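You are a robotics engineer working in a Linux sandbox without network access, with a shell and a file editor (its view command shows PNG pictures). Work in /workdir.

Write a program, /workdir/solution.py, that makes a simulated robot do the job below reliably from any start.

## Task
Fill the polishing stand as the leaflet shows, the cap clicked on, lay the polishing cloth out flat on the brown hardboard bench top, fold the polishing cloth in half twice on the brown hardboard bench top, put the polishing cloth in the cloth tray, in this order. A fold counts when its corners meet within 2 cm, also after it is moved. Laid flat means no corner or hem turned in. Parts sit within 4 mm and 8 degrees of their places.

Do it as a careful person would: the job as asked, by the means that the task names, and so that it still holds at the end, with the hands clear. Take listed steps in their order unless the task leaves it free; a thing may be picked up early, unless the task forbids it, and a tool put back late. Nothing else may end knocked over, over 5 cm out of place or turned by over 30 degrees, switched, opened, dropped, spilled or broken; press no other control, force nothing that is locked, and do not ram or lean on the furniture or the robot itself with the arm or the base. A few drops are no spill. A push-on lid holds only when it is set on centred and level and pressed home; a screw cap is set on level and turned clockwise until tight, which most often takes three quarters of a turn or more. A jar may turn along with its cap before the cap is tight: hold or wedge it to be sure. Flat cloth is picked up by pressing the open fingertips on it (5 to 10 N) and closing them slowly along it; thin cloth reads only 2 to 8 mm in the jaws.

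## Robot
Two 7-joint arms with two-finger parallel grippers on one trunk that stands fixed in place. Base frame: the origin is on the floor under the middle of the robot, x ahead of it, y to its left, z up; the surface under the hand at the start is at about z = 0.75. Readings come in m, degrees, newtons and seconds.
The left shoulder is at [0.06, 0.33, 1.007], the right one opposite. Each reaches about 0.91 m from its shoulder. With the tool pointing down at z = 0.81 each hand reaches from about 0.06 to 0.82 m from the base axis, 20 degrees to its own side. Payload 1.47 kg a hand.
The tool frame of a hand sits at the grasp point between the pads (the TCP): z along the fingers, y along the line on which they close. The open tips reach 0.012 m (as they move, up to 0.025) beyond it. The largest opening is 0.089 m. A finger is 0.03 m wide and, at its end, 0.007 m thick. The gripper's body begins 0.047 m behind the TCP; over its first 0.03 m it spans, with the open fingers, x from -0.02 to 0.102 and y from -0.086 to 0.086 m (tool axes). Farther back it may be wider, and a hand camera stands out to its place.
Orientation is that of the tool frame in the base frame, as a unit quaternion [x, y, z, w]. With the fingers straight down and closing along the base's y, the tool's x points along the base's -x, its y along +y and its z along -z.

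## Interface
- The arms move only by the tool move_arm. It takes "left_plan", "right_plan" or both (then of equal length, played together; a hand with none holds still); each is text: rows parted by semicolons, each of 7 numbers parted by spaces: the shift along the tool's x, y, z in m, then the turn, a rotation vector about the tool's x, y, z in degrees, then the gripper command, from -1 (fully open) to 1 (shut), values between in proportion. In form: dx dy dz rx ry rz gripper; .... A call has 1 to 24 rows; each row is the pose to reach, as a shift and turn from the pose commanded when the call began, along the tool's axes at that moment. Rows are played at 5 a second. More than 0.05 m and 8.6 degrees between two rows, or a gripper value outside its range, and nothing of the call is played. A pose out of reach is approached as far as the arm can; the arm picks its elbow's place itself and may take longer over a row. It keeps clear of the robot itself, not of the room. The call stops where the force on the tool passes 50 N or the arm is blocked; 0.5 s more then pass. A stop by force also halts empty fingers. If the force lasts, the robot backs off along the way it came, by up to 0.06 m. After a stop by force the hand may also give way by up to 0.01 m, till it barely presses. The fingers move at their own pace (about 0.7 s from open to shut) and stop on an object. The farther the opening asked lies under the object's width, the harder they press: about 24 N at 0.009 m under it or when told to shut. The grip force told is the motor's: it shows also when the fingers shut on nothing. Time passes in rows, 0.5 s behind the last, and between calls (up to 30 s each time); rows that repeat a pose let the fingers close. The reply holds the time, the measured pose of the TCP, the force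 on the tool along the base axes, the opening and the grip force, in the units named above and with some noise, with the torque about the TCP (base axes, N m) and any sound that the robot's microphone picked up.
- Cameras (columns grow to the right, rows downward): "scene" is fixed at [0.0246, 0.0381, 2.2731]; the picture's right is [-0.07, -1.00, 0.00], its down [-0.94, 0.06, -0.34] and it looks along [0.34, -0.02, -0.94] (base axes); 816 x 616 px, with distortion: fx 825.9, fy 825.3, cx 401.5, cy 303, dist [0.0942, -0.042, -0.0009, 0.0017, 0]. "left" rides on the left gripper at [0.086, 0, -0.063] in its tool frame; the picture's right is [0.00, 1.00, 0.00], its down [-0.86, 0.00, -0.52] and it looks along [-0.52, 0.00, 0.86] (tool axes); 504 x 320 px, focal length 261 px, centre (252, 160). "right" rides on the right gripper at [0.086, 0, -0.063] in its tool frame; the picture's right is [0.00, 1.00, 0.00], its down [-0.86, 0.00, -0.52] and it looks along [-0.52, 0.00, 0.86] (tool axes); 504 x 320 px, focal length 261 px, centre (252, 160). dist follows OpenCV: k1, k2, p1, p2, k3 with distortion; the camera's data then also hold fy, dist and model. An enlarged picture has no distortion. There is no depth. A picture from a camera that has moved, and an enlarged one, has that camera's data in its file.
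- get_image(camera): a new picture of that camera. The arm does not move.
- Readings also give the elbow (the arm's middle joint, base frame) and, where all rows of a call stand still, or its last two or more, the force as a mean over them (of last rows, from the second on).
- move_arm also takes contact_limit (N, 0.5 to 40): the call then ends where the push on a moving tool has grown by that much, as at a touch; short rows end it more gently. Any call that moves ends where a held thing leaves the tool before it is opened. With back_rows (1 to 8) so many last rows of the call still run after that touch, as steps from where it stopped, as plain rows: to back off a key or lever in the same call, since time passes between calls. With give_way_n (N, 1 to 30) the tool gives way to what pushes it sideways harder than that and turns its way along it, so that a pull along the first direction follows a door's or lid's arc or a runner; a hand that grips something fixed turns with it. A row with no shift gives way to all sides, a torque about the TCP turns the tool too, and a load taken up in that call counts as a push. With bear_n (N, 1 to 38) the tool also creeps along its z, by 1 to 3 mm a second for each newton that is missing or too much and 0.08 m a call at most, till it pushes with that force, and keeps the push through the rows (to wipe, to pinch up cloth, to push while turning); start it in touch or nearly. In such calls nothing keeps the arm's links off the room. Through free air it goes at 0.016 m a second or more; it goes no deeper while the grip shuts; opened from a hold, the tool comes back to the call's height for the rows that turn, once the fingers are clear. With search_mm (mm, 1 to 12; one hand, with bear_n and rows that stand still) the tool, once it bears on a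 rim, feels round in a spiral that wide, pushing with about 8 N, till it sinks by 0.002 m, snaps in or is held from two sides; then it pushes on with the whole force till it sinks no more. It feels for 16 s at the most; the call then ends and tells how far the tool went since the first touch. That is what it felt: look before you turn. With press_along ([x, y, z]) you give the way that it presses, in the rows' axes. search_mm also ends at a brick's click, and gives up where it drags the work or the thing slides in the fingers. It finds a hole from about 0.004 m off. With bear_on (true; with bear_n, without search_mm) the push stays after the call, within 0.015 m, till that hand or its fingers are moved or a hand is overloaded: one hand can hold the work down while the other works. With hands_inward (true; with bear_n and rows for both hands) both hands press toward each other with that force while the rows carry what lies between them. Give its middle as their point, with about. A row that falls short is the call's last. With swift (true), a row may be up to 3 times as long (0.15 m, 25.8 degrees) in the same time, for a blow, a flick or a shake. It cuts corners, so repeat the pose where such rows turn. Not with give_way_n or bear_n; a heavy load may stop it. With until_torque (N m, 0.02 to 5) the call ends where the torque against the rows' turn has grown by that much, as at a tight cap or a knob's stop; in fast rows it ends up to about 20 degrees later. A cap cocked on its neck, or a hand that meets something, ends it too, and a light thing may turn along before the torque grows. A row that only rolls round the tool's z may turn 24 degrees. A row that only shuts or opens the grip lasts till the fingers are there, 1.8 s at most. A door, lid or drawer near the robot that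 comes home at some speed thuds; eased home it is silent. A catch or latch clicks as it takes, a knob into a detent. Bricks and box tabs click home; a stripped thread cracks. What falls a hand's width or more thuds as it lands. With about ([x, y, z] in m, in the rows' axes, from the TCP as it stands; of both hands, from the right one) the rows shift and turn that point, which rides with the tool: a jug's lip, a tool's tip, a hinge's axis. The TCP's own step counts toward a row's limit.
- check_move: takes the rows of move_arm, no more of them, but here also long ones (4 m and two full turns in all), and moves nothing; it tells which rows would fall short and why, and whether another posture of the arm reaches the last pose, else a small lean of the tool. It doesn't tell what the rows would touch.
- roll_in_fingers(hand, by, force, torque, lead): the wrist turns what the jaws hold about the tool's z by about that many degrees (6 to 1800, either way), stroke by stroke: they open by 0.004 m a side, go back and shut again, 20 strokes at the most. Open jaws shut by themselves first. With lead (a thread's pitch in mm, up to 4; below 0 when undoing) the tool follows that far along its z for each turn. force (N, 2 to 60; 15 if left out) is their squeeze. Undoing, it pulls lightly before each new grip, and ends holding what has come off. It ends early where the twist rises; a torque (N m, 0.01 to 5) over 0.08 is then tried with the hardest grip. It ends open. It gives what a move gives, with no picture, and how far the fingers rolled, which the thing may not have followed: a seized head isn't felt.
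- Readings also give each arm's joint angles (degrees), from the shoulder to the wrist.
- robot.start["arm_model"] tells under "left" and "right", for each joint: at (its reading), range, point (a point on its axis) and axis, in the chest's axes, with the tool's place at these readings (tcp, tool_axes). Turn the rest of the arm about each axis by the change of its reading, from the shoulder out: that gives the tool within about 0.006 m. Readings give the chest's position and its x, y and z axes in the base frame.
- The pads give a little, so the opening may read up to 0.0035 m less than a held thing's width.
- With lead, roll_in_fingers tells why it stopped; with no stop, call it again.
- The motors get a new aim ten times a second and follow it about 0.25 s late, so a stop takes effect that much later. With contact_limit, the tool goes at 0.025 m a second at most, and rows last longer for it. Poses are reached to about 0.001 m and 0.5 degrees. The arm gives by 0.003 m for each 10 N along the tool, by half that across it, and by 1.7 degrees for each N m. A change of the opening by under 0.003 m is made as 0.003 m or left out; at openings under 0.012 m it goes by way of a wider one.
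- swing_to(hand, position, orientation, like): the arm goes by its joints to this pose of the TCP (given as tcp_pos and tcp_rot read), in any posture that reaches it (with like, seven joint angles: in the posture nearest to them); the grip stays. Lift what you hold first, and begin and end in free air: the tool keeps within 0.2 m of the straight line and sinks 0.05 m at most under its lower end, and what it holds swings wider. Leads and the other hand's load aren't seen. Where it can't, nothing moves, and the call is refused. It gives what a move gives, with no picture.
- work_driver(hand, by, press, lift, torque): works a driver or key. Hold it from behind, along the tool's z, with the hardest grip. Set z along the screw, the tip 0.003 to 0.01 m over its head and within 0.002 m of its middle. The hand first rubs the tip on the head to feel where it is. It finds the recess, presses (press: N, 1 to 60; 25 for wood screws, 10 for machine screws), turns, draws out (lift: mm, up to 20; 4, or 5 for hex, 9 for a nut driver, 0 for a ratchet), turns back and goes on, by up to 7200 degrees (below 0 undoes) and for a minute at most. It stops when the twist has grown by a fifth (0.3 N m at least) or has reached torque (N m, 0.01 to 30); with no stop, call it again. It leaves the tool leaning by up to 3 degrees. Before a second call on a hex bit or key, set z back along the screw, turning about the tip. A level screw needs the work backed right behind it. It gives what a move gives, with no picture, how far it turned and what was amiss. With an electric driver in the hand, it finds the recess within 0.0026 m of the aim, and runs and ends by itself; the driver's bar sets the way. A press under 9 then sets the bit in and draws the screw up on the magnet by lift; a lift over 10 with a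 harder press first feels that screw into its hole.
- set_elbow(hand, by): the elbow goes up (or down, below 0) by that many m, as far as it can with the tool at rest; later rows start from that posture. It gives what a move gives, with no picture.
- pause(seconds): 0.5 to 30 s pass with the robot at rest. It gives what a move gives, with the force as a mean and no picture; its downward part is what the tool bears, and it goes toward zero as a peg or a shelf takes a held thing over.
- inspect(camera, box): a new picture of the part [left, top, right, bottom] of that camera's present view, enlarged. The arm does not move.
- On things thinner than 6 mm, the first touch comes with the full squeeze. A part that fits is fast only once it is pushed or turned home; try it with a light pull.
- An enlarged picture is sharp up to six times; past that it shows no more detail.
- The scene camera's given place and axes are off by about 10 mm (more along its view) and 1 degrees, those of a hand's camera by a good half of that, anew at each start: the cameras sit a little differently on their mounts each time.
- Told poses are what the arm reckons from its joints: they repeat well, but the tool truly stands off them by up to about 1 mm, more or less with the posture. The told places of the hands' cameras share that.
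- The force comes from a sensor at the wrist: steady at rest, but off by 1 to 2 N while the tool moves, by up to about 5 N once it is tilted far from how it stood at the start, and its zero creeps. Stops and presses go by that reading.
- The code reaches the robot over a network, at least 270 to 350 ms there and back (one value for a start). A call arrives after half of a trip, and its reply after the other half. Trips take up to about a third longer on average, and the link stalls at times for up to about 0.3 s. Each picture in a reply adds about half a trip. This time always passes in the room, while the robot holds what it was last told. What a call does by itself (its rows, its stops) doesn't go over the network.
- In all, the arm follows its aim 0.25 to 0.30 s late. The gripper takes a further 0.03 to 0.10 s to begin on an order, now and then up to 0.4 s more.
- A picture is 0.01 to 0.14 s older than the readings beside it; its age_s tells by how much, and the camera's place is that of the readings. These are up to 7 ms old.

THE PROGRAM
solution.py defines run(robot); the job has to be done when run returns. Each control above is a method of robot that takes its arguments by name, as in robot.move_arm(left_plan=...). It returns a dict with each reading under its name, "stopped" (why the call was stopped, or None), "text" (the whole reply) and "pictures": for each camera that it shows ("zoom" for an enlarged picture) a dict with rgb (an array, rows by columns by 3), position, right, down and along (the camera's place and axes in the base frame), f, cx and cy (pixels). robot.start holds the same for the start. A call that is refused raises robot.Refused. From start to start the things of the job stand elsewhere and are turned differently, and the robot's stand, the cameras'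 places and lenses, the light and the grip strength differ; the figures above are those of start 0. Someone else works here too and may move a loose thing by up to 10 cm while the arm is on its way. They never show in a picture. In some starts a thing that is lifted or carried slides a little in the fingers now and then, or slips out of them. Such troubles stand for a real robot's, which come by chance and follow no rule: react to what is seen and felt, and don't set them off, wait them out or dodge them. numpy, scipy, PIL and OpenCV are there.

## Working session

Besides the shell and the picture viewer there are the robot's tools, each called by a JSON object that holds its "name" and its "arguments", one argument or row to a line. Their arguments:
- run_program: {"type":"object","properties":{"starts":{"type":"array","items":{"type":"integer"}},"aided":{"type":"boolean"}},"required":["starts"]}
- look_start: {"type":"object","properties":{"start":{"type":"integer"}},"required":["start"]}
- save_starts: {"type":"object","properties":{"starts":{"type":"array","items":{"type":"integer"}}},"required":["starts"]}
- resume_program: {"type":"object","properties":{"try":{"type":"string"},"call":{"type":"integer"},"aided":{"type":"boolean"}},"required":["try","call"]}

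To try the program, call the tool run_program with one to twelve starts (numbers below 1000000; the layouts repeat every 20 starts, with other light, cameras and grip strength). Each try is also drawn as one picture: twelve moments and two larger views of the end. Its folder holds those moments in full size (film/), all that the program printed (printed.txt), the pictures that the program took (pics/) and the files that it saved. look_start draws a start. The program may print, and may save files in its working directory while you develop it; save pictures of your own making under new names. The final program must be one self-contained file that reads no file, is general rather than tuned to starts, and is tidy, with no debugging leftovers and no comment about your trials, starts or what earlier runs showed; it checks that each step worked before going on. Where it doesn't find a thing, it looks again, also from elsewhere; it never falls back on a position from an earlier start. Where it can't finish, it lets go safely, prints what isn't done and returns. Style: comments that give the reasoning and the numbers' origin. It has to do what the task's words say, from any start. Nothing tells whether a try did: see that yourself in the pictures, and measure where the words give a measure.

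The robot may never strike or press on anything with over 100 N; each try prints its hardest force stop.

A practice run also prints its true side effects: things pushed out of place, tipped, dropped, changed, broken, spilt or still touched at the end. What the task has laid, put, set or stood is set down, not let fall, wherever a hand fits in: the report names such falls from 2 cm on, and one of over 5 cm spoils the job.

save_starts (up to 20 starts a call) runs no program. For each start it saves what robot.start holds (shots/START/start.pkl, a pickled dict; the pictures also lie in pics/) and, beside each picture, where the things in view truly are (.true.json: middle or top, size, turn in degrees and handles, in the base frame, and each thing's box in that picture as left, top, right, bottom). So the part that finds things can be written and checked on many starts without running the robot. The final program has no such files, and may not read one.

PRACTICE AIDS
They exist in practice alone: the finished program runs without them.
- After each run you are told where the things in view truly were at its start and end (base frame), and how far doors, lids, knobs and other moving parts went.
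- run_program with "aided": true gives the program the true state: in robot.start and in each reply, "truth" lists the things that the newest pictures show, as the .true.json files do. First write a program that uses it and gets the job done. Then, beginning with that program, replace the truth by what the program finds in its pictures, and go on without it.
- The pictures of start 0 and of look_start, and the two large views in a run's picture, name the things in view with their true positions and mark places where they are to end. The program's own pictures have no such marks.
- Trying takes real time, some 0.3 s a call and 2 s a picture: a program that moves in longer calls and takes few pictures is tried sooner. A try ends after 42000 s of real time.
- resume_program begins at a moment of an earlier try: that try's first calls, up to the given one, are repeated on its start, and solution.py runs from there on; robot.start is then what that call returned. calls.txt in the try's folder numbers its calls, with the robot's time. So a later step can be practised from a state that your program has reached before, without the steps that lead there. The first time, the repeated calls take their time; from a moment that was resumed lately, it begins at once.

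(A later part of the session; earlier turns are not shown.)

View /tmp/m.png

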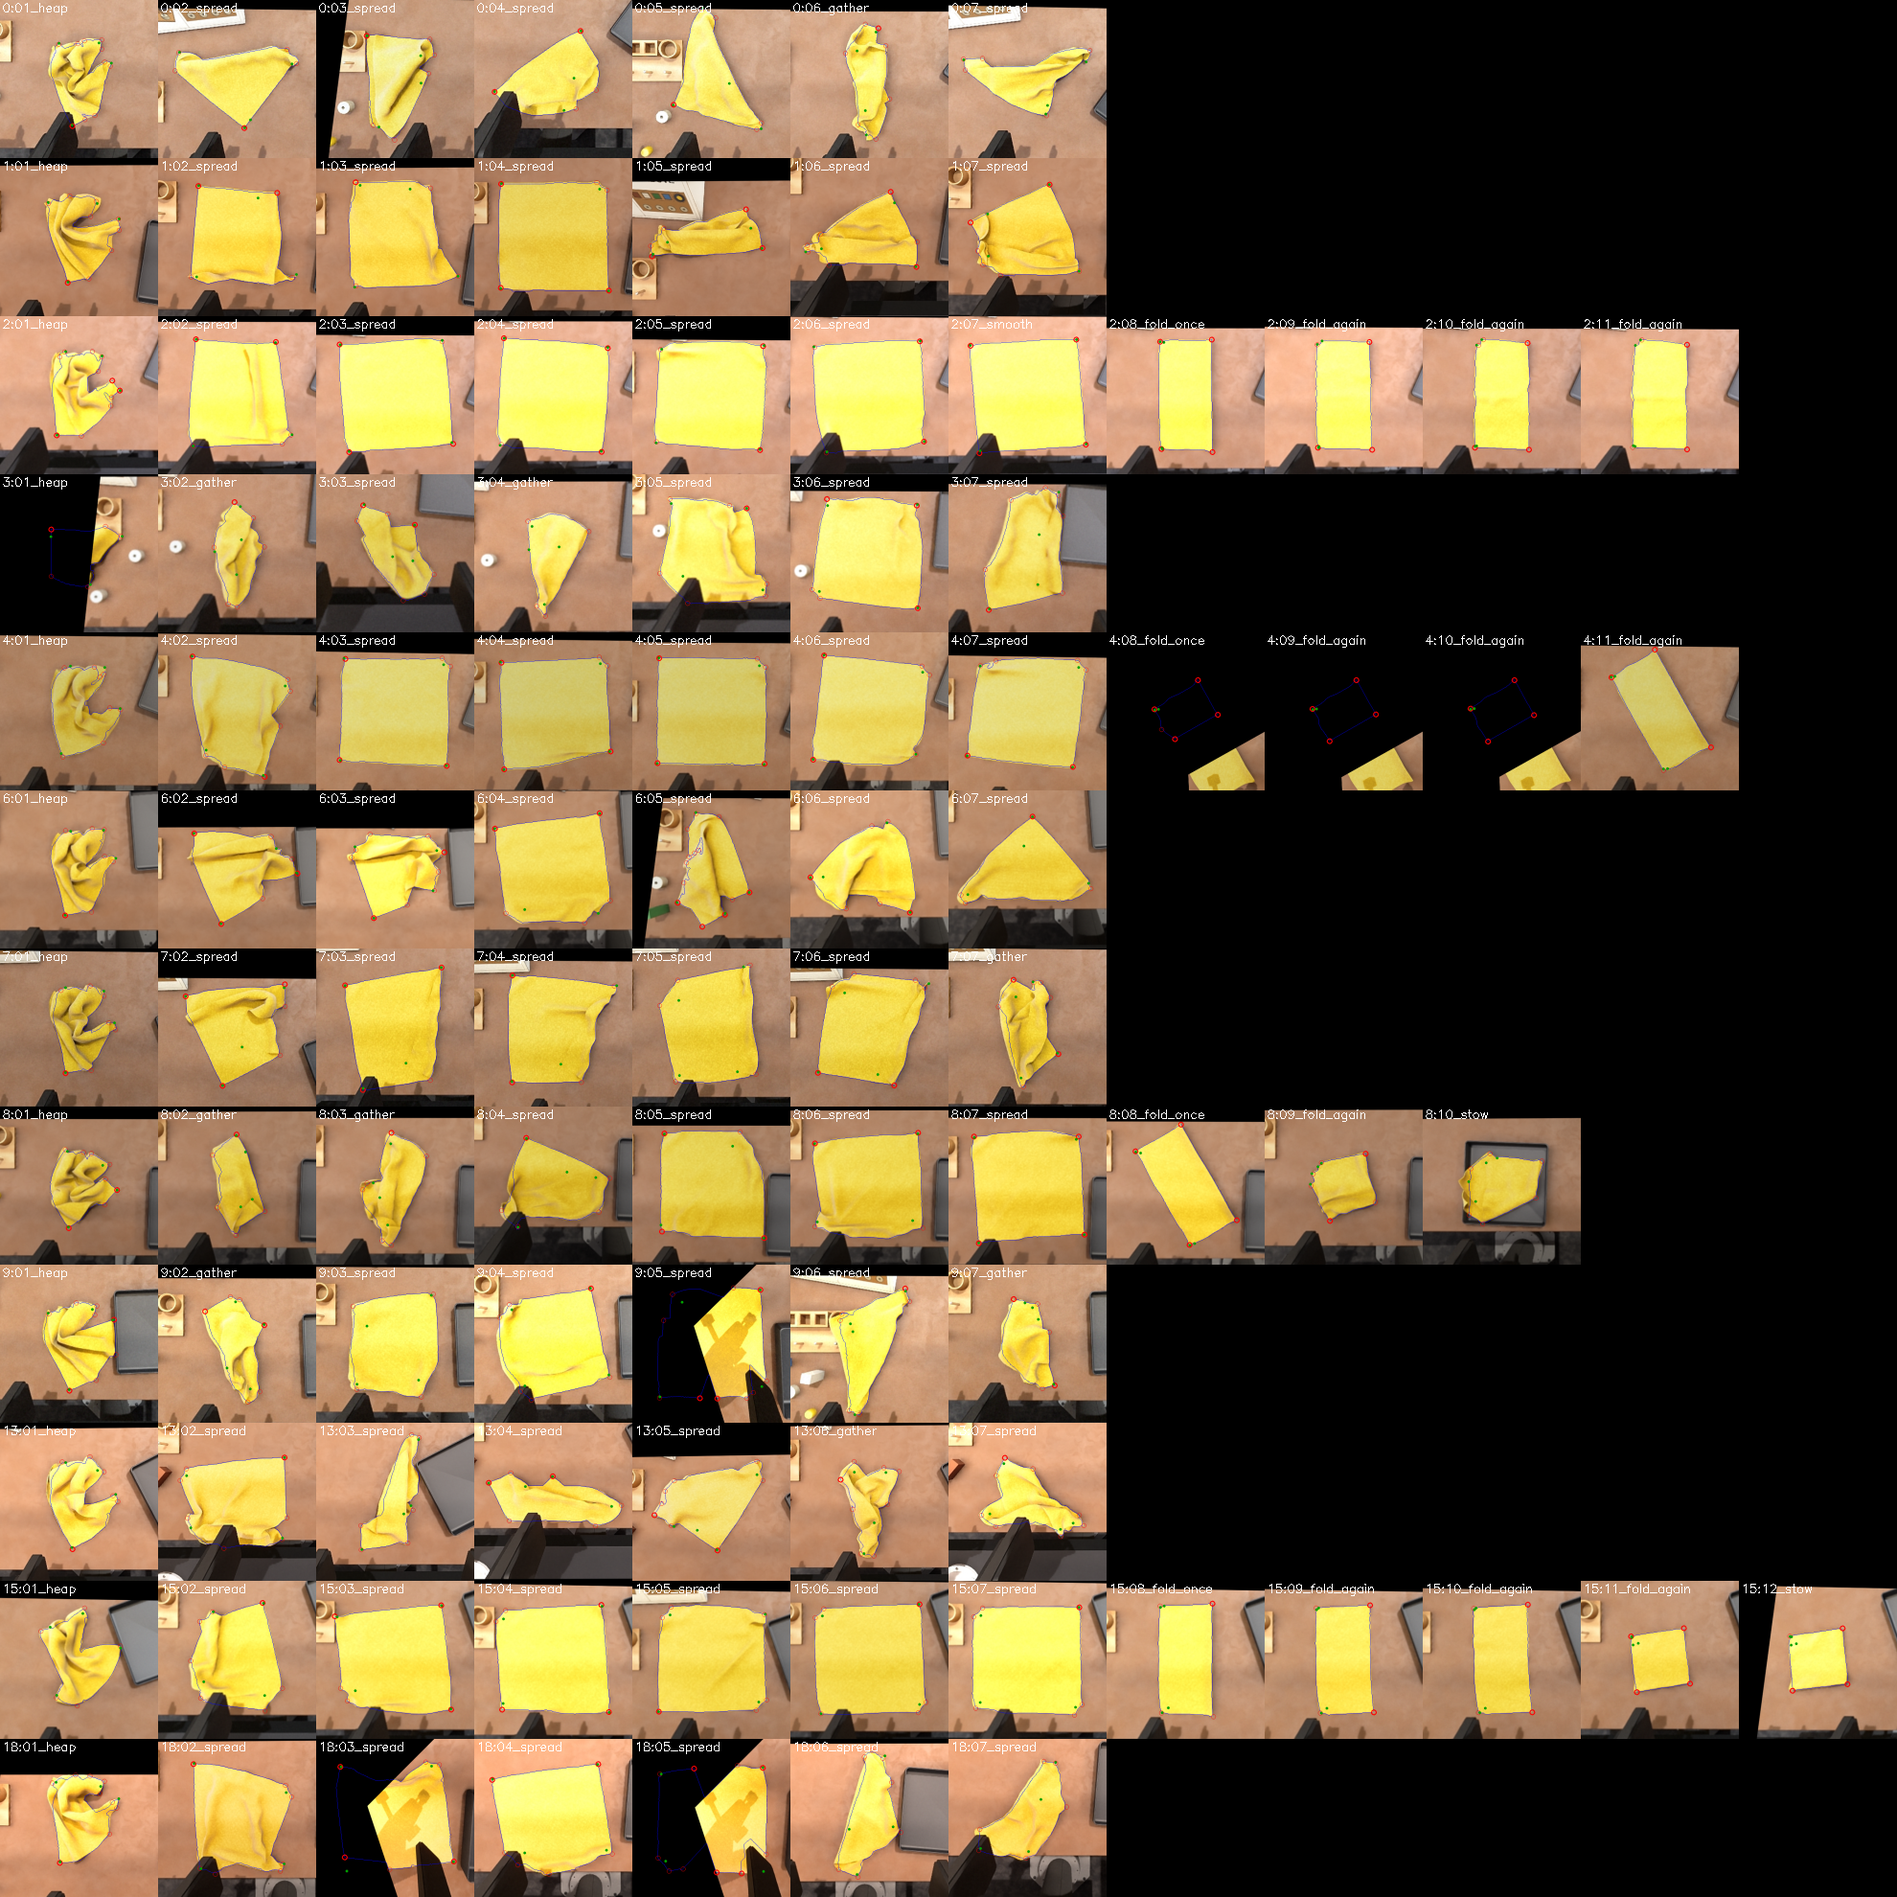

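```bash
cd /workdir && for s in 3 4 6 7 8; do echo "== $s"; sed -n '/cleared/,$p' runs/011_start$s/log.txt | grep -v "TRUE\|differs\|landed\|^tray\|mount\|laid None" | sed -e 's/whole True flat False//; s/flaws.*//; s/  */ /g' | cut -c1-330; done
```

```text
== 3
cleared 3 115.7
site [0.4444 0.1207] [0. 0.01] -0.2195190681794424
VARIANT 3 release 0 crease air 1
LOOK heap t=147 n=60 area 0.249 sides 205 137 111 177 diag 235 199 wav 27 
 gather left [0.3895 0.5064] 30.89018386455055 0.0
 pinch l w 26.5
LOOK gather t=210 n=72 area 0.277 sides 198 150 156 177 diag 307 146 wav 21 
 spread cost 5.0 sense 1 angle -88 [-82.7703 38.1251] [ 45. 135.] [0. 0.] [0.5188 0.1191] [0.2856 0.1118]
 pinch l w 2.1 r w 7.1
 STOP call 78 stopped in row 4 (left hand): the held thing left the tool; the commanded pose is now the measured one
 HEARD call 79 thud ['heard: thud']
 taut at 290 pull 0.3 w 0.0 6.4
LOOK spread t=252 n=86 area 0.338 sides 160 168 261 112 diag 277 215 wav 41 
 gather left [0.4221 0.0568] -66.9574810151469 0.0
 pinch l w 2.3
LOOK gather t=300 n=99 area 0.314 sides 267 91 105 282 diag 298 180 wav 17 
 spread cost 8.4 sense 1 angle -81 [-37.3884 12.8732] [ 45. 135.] [0. 0.] [0.5181 0.1461] [0.3036 0.1128]
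 pinch l w 3.2 r w 7.1
 taut at 210 pull 4.9 w 2.8 3.2
LOOK spread t=344 n=111 area 0.761 sides 262 225 244 290 diag 398 317 wav 52 
 spread cost 4.3 sense -1 angle -13 [-35.1286 41.9412] [-45. 20.] [0. 0.] [0.4989 0.2314] [0.4576 0.0561]
 pinch l w 4.4 r w 3.2
 taut at 179 pull 4.5 w 3.7 3.2
LOOK spread t=376 n=123 area 0.933 sides 300 263 268 313 diag 414 392 wav 22 
 spread cost 2.6 sense -1 angle -3 [-52.6202 36.0747] [-45. 45.] [0. 0.] [0.607 0.1951] [ 0.5964 -0.0103]
 pinch l w 8.7 r w 3.7
 STOP call 129 stopped in row 4 (left hand): the held thing left the tool; the commanded pose is now the measured one
 taut at 290 pull 0.4 w 0.0 3.2
LOOK spread t=417 n=137 area 0.597 sides 291 134 319 221 diag 310 386 wav 30 
end 417.4 93.663079569
== 4
cleared 4 125.8
 SHORT clock: 126.9 | left hand out of reach, approached as far as the arm can: row 1 (row 1: the arm is stretched; short by 0.022 m and 0.0 degrees) | left joints allow a turn about the tool's z of: [160.0, -190.0] | chest position: [0.0001, -0.0, 1.0071] | chest axes: [[1.0, 0.0, 0.0], [0.0, 1.0, 0.0], [0.0, 0.0, 1.0]]
site [0.5563 0.0641] [0.01 0.005] -0.07366251897786556
VARIANT 4 release 1 crease air 0
LOOK heap t=154 n=69 area 0.342 sides 202 137 157 216 diag 278 216 wav 82 
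 spread cost 6.3 sense 1 angle 35 [84.817 32.0798] [ 70. -45.] [0. 0.] [0.4379 0.055 ] [ 0.5194 -0.0595]
 pinch l w 8.0 r w 0.0
 pinch r w 6.3
 taut at 138 pull 4.9 w 7.1 2.1
LOOK spread t=213 n=89 area 0.746 sides 292 287 292 183 diag 410 326 wav 19 
 spread cost 4.7 sense -1 angle -15 [-50.3919 34.4241] [-45. 45.] [0. 0.] [0.6614 0.1834] [ 0.6021 -0.0365]
 pinch l w 8.4 r w 2.7
 taut at 234 pull 1.6 w 2.3 2.7
LOOK spread t=256 n=106 area 0.976 sides 290 307 295 313 diag 430 423 wav 22 
 spread cost 3.1 sense 1 angle -3 [ 39.8068 -48.221 ] [ 45. -45.] [0. 0.] [0.4717 0.1828] [ 0.4585 -0.0727]
 pinch l w 2.3 r w 2.7
 taut at 258 pull 3.3 w 2.3 2.1
LOOK spread t=294 n=122 area 0.952 sides 315 276 286 311 diag 428 411 wav 21 
 spread cost 3.8 sense -1 angle 1 [-45.7461 71.5157] [-45. 45.] [0. 0.] [0.6633 0.2085] [ 0.6696 -0.0367]
 pinch l w 0.0 r w 7.6
 pinch l w 3.2
 taut at 240 pull 10.2 w 3.6 2.7
LOOK spread t=352 n=145 area 1.000 sides 282 312 306 313 diag 436 422 wav 22 
 spread cost 2.8 sense 1 angle -0 [ 42.9998 -44.5437] [ 45. -45.] [0. 0.] [0.4807 0.1939] [ 0.4789 -0.0611]
 pinch l w 2.3 r w 0.0
 pinch r w 3.2
 taut at 245 pull 7.5 w 2.3 3.2
LOOK spread t=408 n=165 area 0.954 sides 313 305 283 254 diag 420 394 wav 22 
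 spread cost 4.3 sense -1 angle -8 [-51.2849 15.3163] [-45. 45.] [0. 0.] [0.6534 0.1531] [ 0.6177 -0.0914]
 pinch l w 0.0 r w 2.7
 pinch l w 4.8
 taut at 249 pull 2.6 w 2.3 2.7
LOOK spread t=466 n=185 area 0.963 sides 309 290 264 310 diag 400 427 wav 21 
 fold angle -6 to -60 start 0.225 [-96.3402 83.6598] [0. 0.] [0.6203 0.2074] [ 0.5893 -0.0714]
 pinch l w 2.3 r w 2.3
 taut at 285 pull 2.0 w 2.3 2.3
 SHORT clock: 499.2 | left hand out of reach, approached as far as the arm can: row 4 (row 4: the arm is stretched; short by 0.008 m and 0.0 degrees) | left joints allow a turn about the tool's z of: [50.0, -300.0] | right joints allow a turn about the tool's z of: [220.0, -210.0] | chest position: [0.0001, -0.0, 1.0071] | chest
 SHORT clock: 500.8 | left hand out of reach, approached as far as the arm can: row 3 (row 3: the arm is stretched; short by 0.017 m and 0.0 degrees) | left joints allow a turn about the tool's z of: [50.0, -310.0] | right joints allow a turn about the tool's z of: [180.0, -210.0] | chest position: [-0.0, -0.0, 1.0071] | chest a
 SHORT clock: 502.0 | left hand out of reach, approached as far as the arm can: row 1 (row 1: the arm is stretched; short by 0.024 m and 0.0 degrees) | left joints allow a turn about the tool's z of: [50.0, -310.0] | right joints allow a turn about the tool's z of: [180.0, -180.0] | chest position: [0.0001, -0.0, 1.0071] | chest
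 SHORT clock: 504.9 | left hand out of reach, approached as far as the arm can: row 1 (row 1: the arm is stretched; short by 0.024 m and 0.0 degrees) | left joints allow a turn about the tool's z of: [50.0, -310.0] | right joints allow a turn about the tool's z of: [170.0, -180.0] | chest position: [0.0001, -0.0, 1.0071] | chest
LOOK fold_once t=505 n=203 area 0.171 sides 144 116 153 105 diag 185 185 wav 13 whole False flat False 
FOLD2 0.075 10
 no way to fold
 SHORT clock: 510.4 | left hand out of reach, approached as far as the arm can: row 1 (row 1: the arm is stretched; short by 0.011 m and 0.0 degrees) | left joints allow a turn about the tool's z of: [50.0, -310.0] | right joints allow a turn about the tool's z of: [170.0, -170.0] | chest position: [0.0001, -0.0, 1.0071] | chest
 SHORT clock: 513.6 | left hand out of reach, approached as far as the arm can: row 1 (row 1: the arm is stretched; short by 0.032 m and 0.0 degrees) | left joints allow a turn about the tool's z of: [50.0, -310.0] | right joints allow a turn about the tool's z of: [170.0, -170.0] | chest position: [0.0001, -0.0, 1.0071] | chest
LOOK fold_again t=514 n=209 area 0.174 sides 156 116 154 106 diag 194 186 wav 6 whole False flat False 
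FOLD2 0.06 14
 no way to fold
 SHORT clock: 517.3 | left hand out of reach, approached as far as the arm can: row 1 (row 1: the arm is stretched; short by 0.022 m and 0.0 degrees) | left joints allow a turn about the tool's z of: [50.0, -310.0] | right joints allow a turn about the tool's z of: [170.0, -170.0] | chest position: [0.0001, -0.0, 1.0071] | chest
 SHORT clock: 519.7 | left hand out of reach, approached as far as the arm can: row 1 (row 1: the arm is stretched; short by 0.012 m and 0.0 degrees) | left joints allow a turn about the tool's z of: [50.0, -310.0] | right joints allow a turn about the tool's z of: [170.0, -170.0] | chest position: [0.0001, -0.0, 1.0071] | chest
LOOK fold_again t=520 n=215 area 0.178 sides 155 117 153 108 diag 195 187 wav 5 whole False flat False 
FOLD2 0.06 7
 no way to fold
LOOK fold_again t=530 n=219 area 0.501 sides 328 151 311 154 diag 355 353 wav 8 
end 530.3 47.721112142
== 6
cleared 3 115.6
site [0.5258 0.2256] [-0.02 0.015] -0.44882659885527354
VARIANT 5 release 2 crease air 1
LOOK heap t=146 n=59 area 0.314 sides 220 97 152 205 diag 273 188 wav 53 
 spread cost 6.7 sense -1 angle 94 [56.1335 80.1959] [-45. 20.] [ 0. 12.] [0.3992 0.2099] [0.5753 0.2208]
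 pinch l w 2.9 r w 5.8
 taut at 173 pull 2.2 w 2.5 5.0
LOOK spread t=183 n=74 area 0.518 sides 268 132 226 276 diag 294 324 wav 38 
 spread cost 4.1 sense -1 angle -6 [138.1063 58.0684] [135. 45.] [ 0. 12.] [0.6833 0.3087] [0.6664 0.1344]
 pinch l w 2.9 r w 6.8
 taut at 172 pull 4.2 w 2.9 5.0
LOOK spread t=228 n=90 area 0.444 sides 194 160 214 216 diag 287 264 wav 40 
 spread cost 3.3 sense 1 angle 29 [ 64.5548 -53.0685] [ 45. -45.] [0. 0.] [0.502 0.2437] [0.5775 0.1082]
 pinch l w 0.0 r w 2.5
 pinch l w 2.9
 taut at 177 pull 1.9 w 2.9 2.5
LOOK spread t=290 n=113 area 0.918 sides 307 256 309 249 diag 400 397 wav 55 
 spread cost 2.4 sense -1 angle 8 [-35.8403 53.6632] [-45. 45.] [0. 6.] [0.5949 0.3751] [0.6302 0.1251]
 pinch l w 3.2 r w 4.0
 STOP call 119 stopped in row 4 (right hand): the held thing left the tool; the commanded pose is now the measured one
 taut at 290 pull 0.0 w 2.9 0.0
LOOK spread t=332 n=130 area 0.419 sides 175 269 265 101 diag 331 212 wav 52 
 spread cost 6.0 sense 1 angle 42 [ 72.8674 -52.01 ] [ 45. -70.] [ 0. -12.] [0.3933 0.362 ] [0.4736 0.2711]
 pinch l w 3.2 r w 0.0
 pinch r w 7.6
 taut at 205 pull 1.6 w 3.2 3.6
LOOK spread t=398 n=152 area 0.538 sides 272 133 201 273 diag 291 306 wav 45 
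 spread cost 4.4 sense 1 angle -16 [ -0.2648 118.2961] [ 45. 135.] [0. 0.] [0.4386 0.3623] [0.3711 0.1312]
 pinch l w 2.9 r w 7.2
 taut at 289 pull 0.4 w 2.9 2.9
LOOK spread t=444 n=168 area 0.566 sides 318 81 252 316 diag 379 268 wav 24 
end 444.2 50.42266217
== 7
cleared 4 128.9
 SHORT clock: 130.1 | left hand out of reach, approached as far as the arm can: row 1 (row 1: the arm is stretched; short by 0.031 m and 0.0 degrees) | left joints allow a turn about the tool's z of: [120.0, -230.0] | chest position: [-0.0001, -0.0002, 1.0071] | chest axes: [[1.0, 0.0, 0.0], [0.0, 1.0, 0.0], [0.0, 0.0, 1.0]]
site [0.4546 0.1989] [ 0.01 -0.01] -0.11359182016886663
VARIANT 6 release 0 crease air 0
LOOK heap t=157 n=69 area 0.293 sides 193 116 137 231 diag 263 200 wav 69 
 spread cost 6.5 sense -1 angle 95 [53.9808 98.569 ] [-45. 20.] [0. 6.] [0.3523 0.1993] [0.5287 0.2144]
 pinch l w 2.3 r w 5.1
 taut at 195 pull 2.2 w 2.3 4.7
LOOK spread t=192 n=82 area 0.592 sides 184 210 292 283 diag 347 323 wav 29 
 spread cost 3.5 sense 1 angle 29 [-109.2437 -21.9396] [-135. -45.] [0. 0.] [0.4015 0.1813] [0.4677 0.0631]
 pinch l w 0.0 r w 3.5
 pinch l w 10.5
 taut at 129 pull 6.4 w 10.1 3.1
LOOK spread t=240 n=99 area 0.818 sides 202 324 286 309 diag 425 368 wav 12 
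 spread cost 2.1 sense -1 angle 11 [-37.1268 51.6662] [-45. 45.] [0. 0.] [0.5173 0.3064] [0.5629 0.0817]
 pinch l w 2.3 r w 2.0
 taut at 233 pull 1.7 w 2.3 2.0
LOOK spread t=276 n=112 area 0.800 sides 208 287 307 312 diag 413 367 wav 23 
 spread cost 3.5 sense 1 angle 2 [ 47.3194 -57.1991] [ 45. -45.] [0. 0.] [0.3506 0.3212] [0.3553 0.1672]
 pinch l w 0.0 r w 2.7
 pinch l w 10.9
 taut at 153 pull 4.0 w 10.1 2.7
LOOK spread t=322 n=128 area 0.814 sides 235 319 290 227 diag 404 345 wav 46 
 spread cost 4.9 sense -1 angle 15 [121.8702 53.6559] [135. 45.] [0. 0.] [0.5288 0.2785] [0.5746 0.1118]
 pinch l w 3.1 r w 3.1
 taut at 164 pull 9.4 w 2.3 2.7
LOOK spread t=357 n=140 area 0.799 sides 299 247 276 226 diag 343 398 wav 24 
 gather left [0.3718 0.1645] -63.15467540689943 0.0
 pinch l w 4.3
LOOK gather t=391 n=153 area 0.328 sides 223 135 251 144 diag 227 315 wav 39 
end 391.2 31.037268973
== 8
cleared 4 140.7
site [0.5249 0.2305] [-0.02 0.02] -0.4640488229074964
VARIANT 7 release 1 crease air 1
LOOK heap t=171 n=68 area 0.280 sides 179 192 126 123 diag 229 195 wav 45 
 gather left [0.5121 0.1738] 3.086867534197207 0.0
 pinch l w 2.0
LOOK gather t=235 n=80 area 0.261 sides 218 93 229 115 diag 225 267 wav 22 
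 gather left [0.4439 0.1804] -21.452433778294868 0.0
 pinch l w 3.2
LOOK gather t=305 n=92 area 0.341 sides 254 139 192 176 diag 328 200 wav 36 
 spread cost 8.7 sense 1 angle 70 [-74.4492 17.2481] [-135. -45.] [0. 6.] [0.3866 0.2463] [0.5963 0.1716]
 pinch l w 11.5 r w 3.2
 taut at 217 pull 4.6 w 8.5 3.2
LOOK spread t=373 n=108 area 0.521 sides 274 106 263 240 diag 322 303 wav 38 
 spread cost 3.5 sense -1 angle -26 [-68.8113 16.8872] [-45. 45.] [0. 0.] [0.5456 0.2922] [0.4532 0.1014]
 pinch l w 2.7 r w 3.2
 taut at 206 pull 9.2 w 2.7 3.2
LOOK spread t=414 n=124 area 0.897 sides 318 221 286 299 diag 421 370 wav 37 
 spread cost 3.1 sense 1 angle -5 [ 49.2515 108.9284] [ 45. 110.] [ 0. -6.] [0.4428 0.3228] [0.4227 0.0784]
 pinch l w 3.2 r w 2.7
 taut at 247 pull 2.1 w 3.2 2.7
LOOK spread t=458 n=140 area 0.893 sides 278 303 247 306 diag 401 403 wav 31 
 spread cost 2.9 sense -1 angle 7 [-45.3433 50.2894] [-45. 45.] [0. 6.] [0.5968 0.3657] [0.6251 0.1178]
 pinch l w 2.7 r w 2.7
 taut at 248 pull 2.7 w 2.7 2.7
 SHORT clock: 498.0 | right hand out of reach, approached as far as the arm can: row 2 (row 2: the arm is stretched; short by 0.012 m and 0.0 degrees) | left joints allow a turn about the tool's z of: [150.0, -220.0] | right joints allow a turn about the tool's z of: [190.0, -170.0] | chest position: [0.0001, -0.0, 1.007] | ches
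LOOK spread t=503 n=159 area 0.987 sides 310 286 306 311 diag 426 431 wav 17 
 fold angle 4 to -60 start 0.195 [94.3777 94.3777] [0. 0.] [0.5446 0.3636] [0.5658 0.086 ]
 pinch l w 2.7 r w 2.7
 taut at 284 pull 1.7 w 2.7 2.5
LOOK fold_once t=540 n=175 area 0.511 sides 317 154 315 156 diag 352 352 wav 7 
FOLD2 0.075 10
 fold angle 30 to 15 start 0.230 [120.3432 -59.6568] [-8. -8.] [0.5049 0.2662] [0.5654 0.1628]
 pinch l w 5.5 r w 5.3
 taut at 127 pull 1.6 w 3.5 4.5
LOOK fold_again t=585 n=190 area 0.260 sides 143 145 164 146 diag 222 199 wav 22 
STOW [-0. -1.]
 scoop h 0.1 w 12.7
 trailed None 0.0115
LOOK stow t=618 n=204 area 0.322 sides 179 110 209 159 diag 255 208 wav 38 
end 618.4 136.387189632
```

```bash
cd /workdir && for s in 9 13 15 18; do echo "== $s"; sed -n '/cleared/,$p' runs/011_start$s/log.txt | grep -v "TRUE\|differs\|landed\|^tray\|mount\|laid None" | sed -e 's/whole True flat False//; s/flaws.*//; s/  */ /g' | cut -c1-330; done; grep -h SHORT runs/011_start1/log.txt; tail -3 runs/011_start9/calls.txt; ls -la --time-style=full-iso runs/011_start*/log.txt runs/011_start0/solution.py | cut -c30-
```

```text
== 9
cleared 5 149.6
site [0.4942 0.2091] [0. 0.05] -0.9811521327194235
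VARIANT 8 release 2 crease air 0
LOOK heap t=177 n=74 area 0.367 sides 172 158 144 225 diag 261 231 wav 61 
 gather left [0.3342 0.1508] -111.54106491503481 0.0
 pinch l w 3.6
LOOK gather t=231 n=86 area 0.302 sides 129 90 280 230 diag 173 311 wav 25 
 spread cost 7.5 sense 1 angle 89 [-99.4431 17.558 ] [-135. -45.] [0. 0.] [0.3717 0.1887] [0.5448 0.1848]
 pinch l w 6.8 r w 2.5
 taut at 173 pull 1.8 w 4.0 2.5
LOOK spread t=285 n=101 area 0.685 sides 293 232 244 191 diag 329 351 wav 36 
 spread cost 6.2 sense 1 angle 83 [-57.2984 50.1621] [-135. -45.] [0. 0.] [0.3488 0.1539] [0.585 0.1233]
 pinch l w 3.6 r w 2.5
 taut at 240 pull 2.5 w 2.9 2.5
LOOK spread t=327 n=116 area 0.794 sides 239 264 280 258 diag 369 366 wav 34 
 spread cost 4.4 sense -1 angle 14 [-33.251 57.599] [-20. 45.] [0. 0.] [0.5276 0.3315] [0.5749 0.1362]
 pinch l w 6.8 r w 2.5
 taut at 201 pull 2.2 w 2.9 2.5
 SHORT clock: 361.6 | right hand out of reach, approached as far as the arm can: row 1 (row 1: the arm is stretched; short by 0.033 m and 0.0 degrees) | left joints allow a turn about the tool's z of: [190.0, -190.0] | right joints allow a turn about the tool's z of: [180.0, -170.0] | chest position: [-0.0001, -0.0001, 1.007] | 
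 SHORT clock: 364.3 | right hand out of reach, approached as far as the arm can: row 1 (row 1: the arm is stretched; short by 0.022 m and 0.0 degrees) | left joints allow a turn about the tool's z of: [190.0, -190.0] | right joints allow a turn about the tool's z of: [180.0, -170.0] | chest position: [-0.0001, -0.0002, 1.007] | 
LOOK spread t=364 n=134 area 0.891 sides 274 300 257 304 diag 431 371 wav 58 whole False flat False 
 spread cost 7.0 sense 1 angle 1 [47.8422 33.1635] [ 45. 110.] [0. 0.] [0.3933 0.3452] [0.3959 0.1824]
 pinch l w 2.5 r w 8.4
 STOP call 140 stopped in row 3 (right hand): the held thing left the tool; the commanded pose is now the measured one
 taut at 290 pull 0.0 w 2.5 0.0
LOOK spread t=421 n=155 area 0.380 sides 355 202 283 36 diag 294 365 wav 39 
 gather left [0.6463 0.256 ] 66.30283384749458 6.0
 pinch l w 4.0
LOOK gather t=486 n=167 area 0.276 sides 243 75 157 173 diag 272 181 wav 29 
end 486.0 108.774602906
== 13
cleared 4 125.8
 SHORT clock: 126.8 | left hand out of reach, approached as far as the arm can: row 1 (row 1: the arm is stretched; short by 0.043 m and 0.0 degrees) | left joints allow a turn about the tool's z of: [160.0, -200.0] | chest position: [0.0003, -0.0, 1.007] | chest axes: [[1.0, 0.0, 0.0], [0.0, 1.0, 0.0], [0.0, 0.0, 1.0]]
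site [0.4353 0.0746] [-0.01 0.015] -0.26115844829843066
VARIANT 9 release 0 crease air 1
LOOK heap t=152 n=67 area 0.311 sides 191 154 135 206 diag 274 202 wav 75 
 spread cost 5.2 sense 1 angle -80 [-74.4075 73.9618] [ 45. 135.] [0. 0.] [0.4995 0.0586] [0.3214 0.0285]
 pinch l w 6.8 r w 2.9
 taut at 179 pull 2.0 w 4.4 2.9
LOOK spread t=190 n=79 area 0.695 sides 245 238 289 205 diag 345 347 wav 29 
 spread cost 4.4 sense -1 angle 9 [-27.0158 46.0057] [-20. 45.] [0. 0.] [0.3986 0.2384] [0.434 0.0036]
 pinch l w 6.8 r w 2.5
 taut at 290 pull 0.5 w 0.0 2.5
LOOK spread t=229 n=92 area 0.276 sides 309 45 331 137 diag 298 359 wav 22 
 spread cost 5.7 sense 1 angle 83 [-45.2226 40.4108] [-135. -45.] [0. 0.] [ 0.3134 -0.0777] [ 0.5664 -0.1079]
 pinch l w 4.4 r w 8.0
 taut at 255 pull 1.8 w 3.6 2.5
LOOK spread t=270 n=105 area 0.389 sides 259 140 290 103 diag 274 321 wav 60 
 spread cost 6.0 sense -1 angle -19 [-61.8994 -10.593 ] [-20. 20.] [0. 0.] [0.3341 0.0811] [ 0.2785 -0.0786]
 pinch l w 8.7 r w 6.5
 taut at 167 pull 6.0 w 2.5 2.9
LOOK spread t=308 n=117 area 0.466 sides 211 285 262 115 diag 349 239 wav 22 
 gather left [0.4741 0.2129] 17.585217960338994 6.0
 pinch l w 3.6
LOOK gather t=339 n=129 area 0.236 sides 258 135 66 243 diag 281 173 wav 33 
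 spread cost 5.3 sense 1 angle -75 [ 1.7409 35.4483] [ 45. 135.] [0. 0.] [0.48 0.1231] [0.2848 0.0708]
 pinch l w 4.0 r w 4.4
 taut at 199 pull 1.9 w 3.2 4.0
LOOK spread t=379 n=141 area 0.326 sides 273 181 239 83 diag 285 281 wav 35 
end 379.4 33.104401235
== 15
cleared 4 124.7
 SHORT clock: 125.9 | left hand out of reach, approached as far as the arm can: row 1 (row 1: the arm is stretched; short by 0.041 m and 0.0 degrees) | left joints allow a turn about the tool's z of: [160.0, -200.0] | chest position: [-0.0, -0.0002, 1.0069] | chest axes: [[1.0, 0.0, 0.0], [0.0, 1.0, 0.0], [0.0, 0.0, 1.0]]
site [0.4552 0.0469] [0.01 0.035] -0.40264347857190264
VARIANT 10 release 1 crease air 0
 SHORT clock: 149.4 | left hand out of reach, approached as far as the arm can: row 1 (row 1: the arm is stretched; short by 0.012 m and 0.0 degrees) | left joints allow a turn about the tool's z of: [160.0, -200.0] | right joints allow a turn about the tool's z of: [160.0, -250.0] | chest position: [-0.0, -0.0002, 1.0069] | che
LOOK heap t=156 n=70 area 0.352 sides 214 165 152 222 diag 285 240 wav 89 
 spread cost 5.6 sense 1 angle -74 [-27.4226 42.5453] [ 45. 160.] [0. 0.] [0.5311 0.0251] [ 0.3683 -0.0219]
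 pinch l w 6.5 r w 2.4
 taut at 168 pull 4.0 w 5.1 2.4
LOOK spread t=197 n=87 area 0.640 sides 260 192 237 222 diag 312 334 wav 50 
 spread cost 4.8 sense 1 angle 92 [-65.9422 59.8068] [-135. -45.] [0. 0.] [ 0.2718 -0.0036] [0.5156 0.0064]
 pinch l w 2.4 r w 2.4
 taut at 244 pull 1.7 w 2.4 2.4
LOOK spread t=243 n=104 area 0.951 sides 306 313 250 304 diag 435 391 wav 22 
 spread cost 3.1 sense 1 angle 95 [-38.4536 49.3722] [-135. -45.] [0. 0.] [ 0.3059 -0.0758] [ 0.5548 -0.0524]
 pinch l w 2.7 r w 2.7
 taut at 257 pull 1.4 w 2.4 2.7
LOOK spread t=290 n=122 area 0.987 sides 314 286 287 313 diag 425 422 wav 22 
 spread cost 3.3 sense -1 angle 5 [-65.0575 49.8468] [-45. 45.] [-6. 0.] [0.5509 0.1841] [ 0.5725 -0.0535]
 pinch l w 3.2 r w 2.4
 taut at 235 pull 6.2 w 2.7 2.4
LOOK spread t=334 n=141 area 0.956 sides 285 280 274 308 diag 419 391 wav 27 
 spread cost 3.7 sense 1 angle 3 [ 45.3752 113.688 ] [ 45. 135.] [0. 0.] [0.3832 0.1494] [ 0.3954 -0.0917]
 pinch l w 2.7 r w 2.4
 taut at 237 pull 5.6 w 2.7 2.4
LOOK spread t=378 n=157 area 1.003 sides 284 316 307 281 diag 429 409 wav 24 
 spread cost 4.3 sense 1 angle 2 [ 50.3573 116.4954] [ 45. 135.] [0. 0.] [0.3049 0.1512] [ 0.313 -0.0896]
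 pinch l w 2.4 r w 2.7
 taut at 235 pull 5.5 w 2.4 2.7
LOOK spread t=423 n=173 area 0.989 sides 316 309 267 289 diag 411 422 wav 24 
 fold angle 90 to 90 start 0.230 [0. 0.] [0. 0.] [0.2962 0.0464] [0.5692 0.0464]
 pinch l w 5.9 r w 2.7
 taut at 284 pull 1.0 w 2.4 2.7
LOOK fold_once t=467 n=187 area 0.509 sides 330 154 306 153 diag 354 352 wav 8 
FOLD2 0.06 14
 fold angle 0 to 0 start 0.230 [ 90.2822 -89.7178] [-8. -8.] [0.4525 0.089 ] [ 0.4531 -0.0302]
 pinch l w 3.2 r w 4.9
LOOK fold_again t=500 n=198 area 0.510 sides 314 158 301 158 diag 349 342 wav 12 
FOLD2 0.06 7
 fold angle 2 to 0 start 0.230 [ 91.8677 -88.1323] [0. 0.] [0.4524 0.0884] [ 0.4564 -0.0346]
 pinch l w 4.1 r w 4.3
LOOK fold_again t=532 n=208 area 0.508 sides 315 159 297 157 diag 341 347 wav 9 
FOLD2 0.075 10
 fold angle 2 to 0 start 0.230 [ 92.3294 -87.6706] [-8. -8.] [0.4535 0.088 ] [ 0.4585 -0.0339]
 pinch l w 4.3 r w 4.3
 taut at 131 pull 1.5 w 4.3 4.3
LOOK fold_again t=570 n=222 area 0.268 sides 157 162 156 164 diag 231 221 wav 5 
STOW [-0. -1.]
 scoop h 0.2 w 1.1
LOOK stow t=598 n=237 area 0.267 sides 161 164 155 159 diag 233 218 wav 5 
end 597.7 36.424309014
== 18
cleared 5 151.4
 SHORT clock: 152.6 | left hand out of reach, approached as far as the arm can: row 1 (row 1: the arm is stretched; short by 0.028 m and 0.0 degrees) | left joints allow a turn about the tool's z of: [160.0, -200.0] | chest position: [-0.0, -0.0001, 1.0071] | chest axes: [[1.0, 0.0, 0.0], [0.0, 1.0, 0.0], [0.0, 0.0, 1.0]]
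site [0.5751 0.0854] [-0.02 -0.025] -0.19666294457016623
VARIANT 11 release 2 crease air 1
LOOK heap t=180 n=74 area 0.323 sides 154 153 234 168 diag 224 271 wav 57 
 spread cost 7.0 sense 1 angle 55 [48.3205 -5.3596] [ 45. -20.] [ 0. 12.] [0.5464 0.1603] [0.6972 0.0549]
 pinch l w 4.0 r w 3.2
 taut at 180 pull 2.9 w 4.0 2.7
LOOK spread t=222 n=89 area 0.735 sides 235 251 276 304 diag 348 402 wav 29 
 spread cost 4.8 sense -1 angle -17 [110.4653 50.7569] [110. 45.] [0. 0.] [0.6749 0.2037] [ 0.6105 -0.0114]
 pinch l w 2.7 r w 2.7
 taut at 224 pull 2.5 w 2.7 2.7
 SHORT clock: 259.1 | right hand out of reach, approached as far as the arm can: row 5 (row 5: the arm is stretched; short by 0.017 m and 0.0 degrees) | left joints allow a turn about the tool's z of: [310.0, -60.0] | right joints allow a turn about the tool's z of: [200.0, -160.0] | chest position: [-0.0, -0.0001, 1.0071] | che
 SHORT clock: 260.2 | right hand out of reach, approached as far as the arm can: row 1 (row 1: the arm is stretched; short by 0.013 m and 0.0 degrees) | left joints allow a turn about the tool's z of: [310.0, -60.0] | right joints allow a turn about the tool's z of: [200.0, -160.0] | chest position: [-0.0, -0.0001, 1.0071] | che
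 SHORT clock: 263.2 | right hand out of reach, approached as far as the arm can: row 1 (row 1: the arm is stretched; short by 0.025 m and 0.0 degrees) | left joints allow a turn about the tool's z of: [310.0, -60.0] | right joints allow a turn about the tool's z of: [200.0, -160.0] | chest position: [-0.0, -0.0001, 1.0071] | che
LOOK spread t=263 n=107 area 0.856 sides 318 289 283 265 diag 384 431 wav 49 whole False flat False 
 spread cost 3.7 sense 1 angle -4 [ 46.5903 -35.8446] [ 45. -45.] [0. 0.] [0.525 0.1776] [ 0.5078 -0.0805]
 pinch l w 2.5 r w 0.0
 pinch r w 4.5
 taut at 248 pull 9.2 w 2.7 4.0
LOOK spread t=314 n=127 area 0.897 sides 278 265 312 259 diag 376 412 wav 38 
 spread cost 3.9 sense -1 angle 8 [-60.1489 54.2718] [-70. 45.] [0. 0.] [0.6159 0.2181] [ 0.652 -0.0349]
 pinch l w 2.7 r w 3.2
 taut at 247 pull 11.2 w 2.7 3.2
 SHORT clock: 348.2 | right hand out of reach, approached as far as the arm can: row 1 (row 1: the arm is stretched; short by 0.023 m and 0.0 degrees) | left joints allow a turn about the tool's z of: [130.0, -250.0] | right joints allow a turn about the tool's z of: [200.0, -160.0] | chest position: [-0.0001, -0.0001, 1.0071] |
 SHORT clock: 351.9 | right hand out of reach, approached as far as the arm can: row 1 (row 1: the arm is stretched; short by 0.012 m and 0.0 degrees) | left joints allow a turn about the tool's z of: [130.0, -250.0] | right joints allow a turn about the tool's z of: [200.0, -160.0] | chest position: [-0.0, -0.0001, 1.0071] | ch
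LOOK spread t=352 n=145 area 0.812 sides 253 302 279 292 diag 389 407 wav 75 whole False flat False 
 spread cost 5.4 sense -1 angle 1 [-146.4429 28.4142] [-70. 20.] [0. 6.] [0.7197 0.1535] [ 0.7245 -0.0447]
 pinch l w 6.7 r w 6.7
 STOP call 151 stopped in row 4 (left hand): the held thing left the tool; the commanded pose is now the measured one
 taut at 290 pull 0.2 w 0.0 3.5
LOOK spread t=399 n=162 area 0.354 sides 181 250 304 89 diag 363 190 wav 37 
 spread cost 7.3 sense 1 angle 45 [-91.0895 -14.5554] [-160. -45.] [0. 0.] [0.4383 0.0093] [ 0.5296 -0.0818]
 pinch l w 8.5 r w 4.0
 taut at 124 pull 4.1 w 3.5 3.2
LOOK spread t=450 n=178 area 0.387 sides 197 148 273 155 diag 291 262 wav 50 
end 450.3 52.732700208
   SHORT clock: 327.5 |                 left joints allow a turn about the tool's z of: [250.0, -110.0] | right joints allow a turn about the tool's z of: [110.0, -250.0] | chest position: [0.0001, 0.0, 1.0069] | chest axes: [[1.0, 0.0001, 0.0001], [-0.0001, 1.0, 0.0], [-0.0001, 0.0, 1.0]]
165 486.0 s move_arm
166 486.3 s get_image
167 486.7 s get_image
93 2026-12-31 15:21:37.647499602 +0000 runs/011_start0/log.txt
70 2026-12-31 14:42:24.346237250 +0000 runs/011_start0/solution.py
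37 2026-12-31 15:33:02.635468840 +0000 runs/011_start1/log.txt
38 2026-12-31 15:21:54.727498835 +0000 runs/011_start13/log.txt
81 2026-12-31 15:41:30.199446046 +0000 runs/011_start15/log.txt
92 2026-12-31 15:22:34.679497041 +0000 runs/011_start18/log.txt
27 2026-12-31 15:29:38.163478023 +0000 runs/011_start2/log.txt
63 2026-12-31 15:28:05.723482174 +0000 runs/011_start3/log.txt
53 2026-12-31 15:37:24.707457071 +0000 runs/011_start4/log.txt
62 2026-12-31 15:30:42.123475150 +0000 runs/011_start6/log.txt
33 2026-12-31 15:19:15.839505970 +0000 runs/011_start7/log.txt
37 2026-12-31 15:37:28.267456911 +0000 runs/011_start8/log.txt
75 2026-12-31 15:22:41.359496741 +0000 runs/011_start9/log.txt
```

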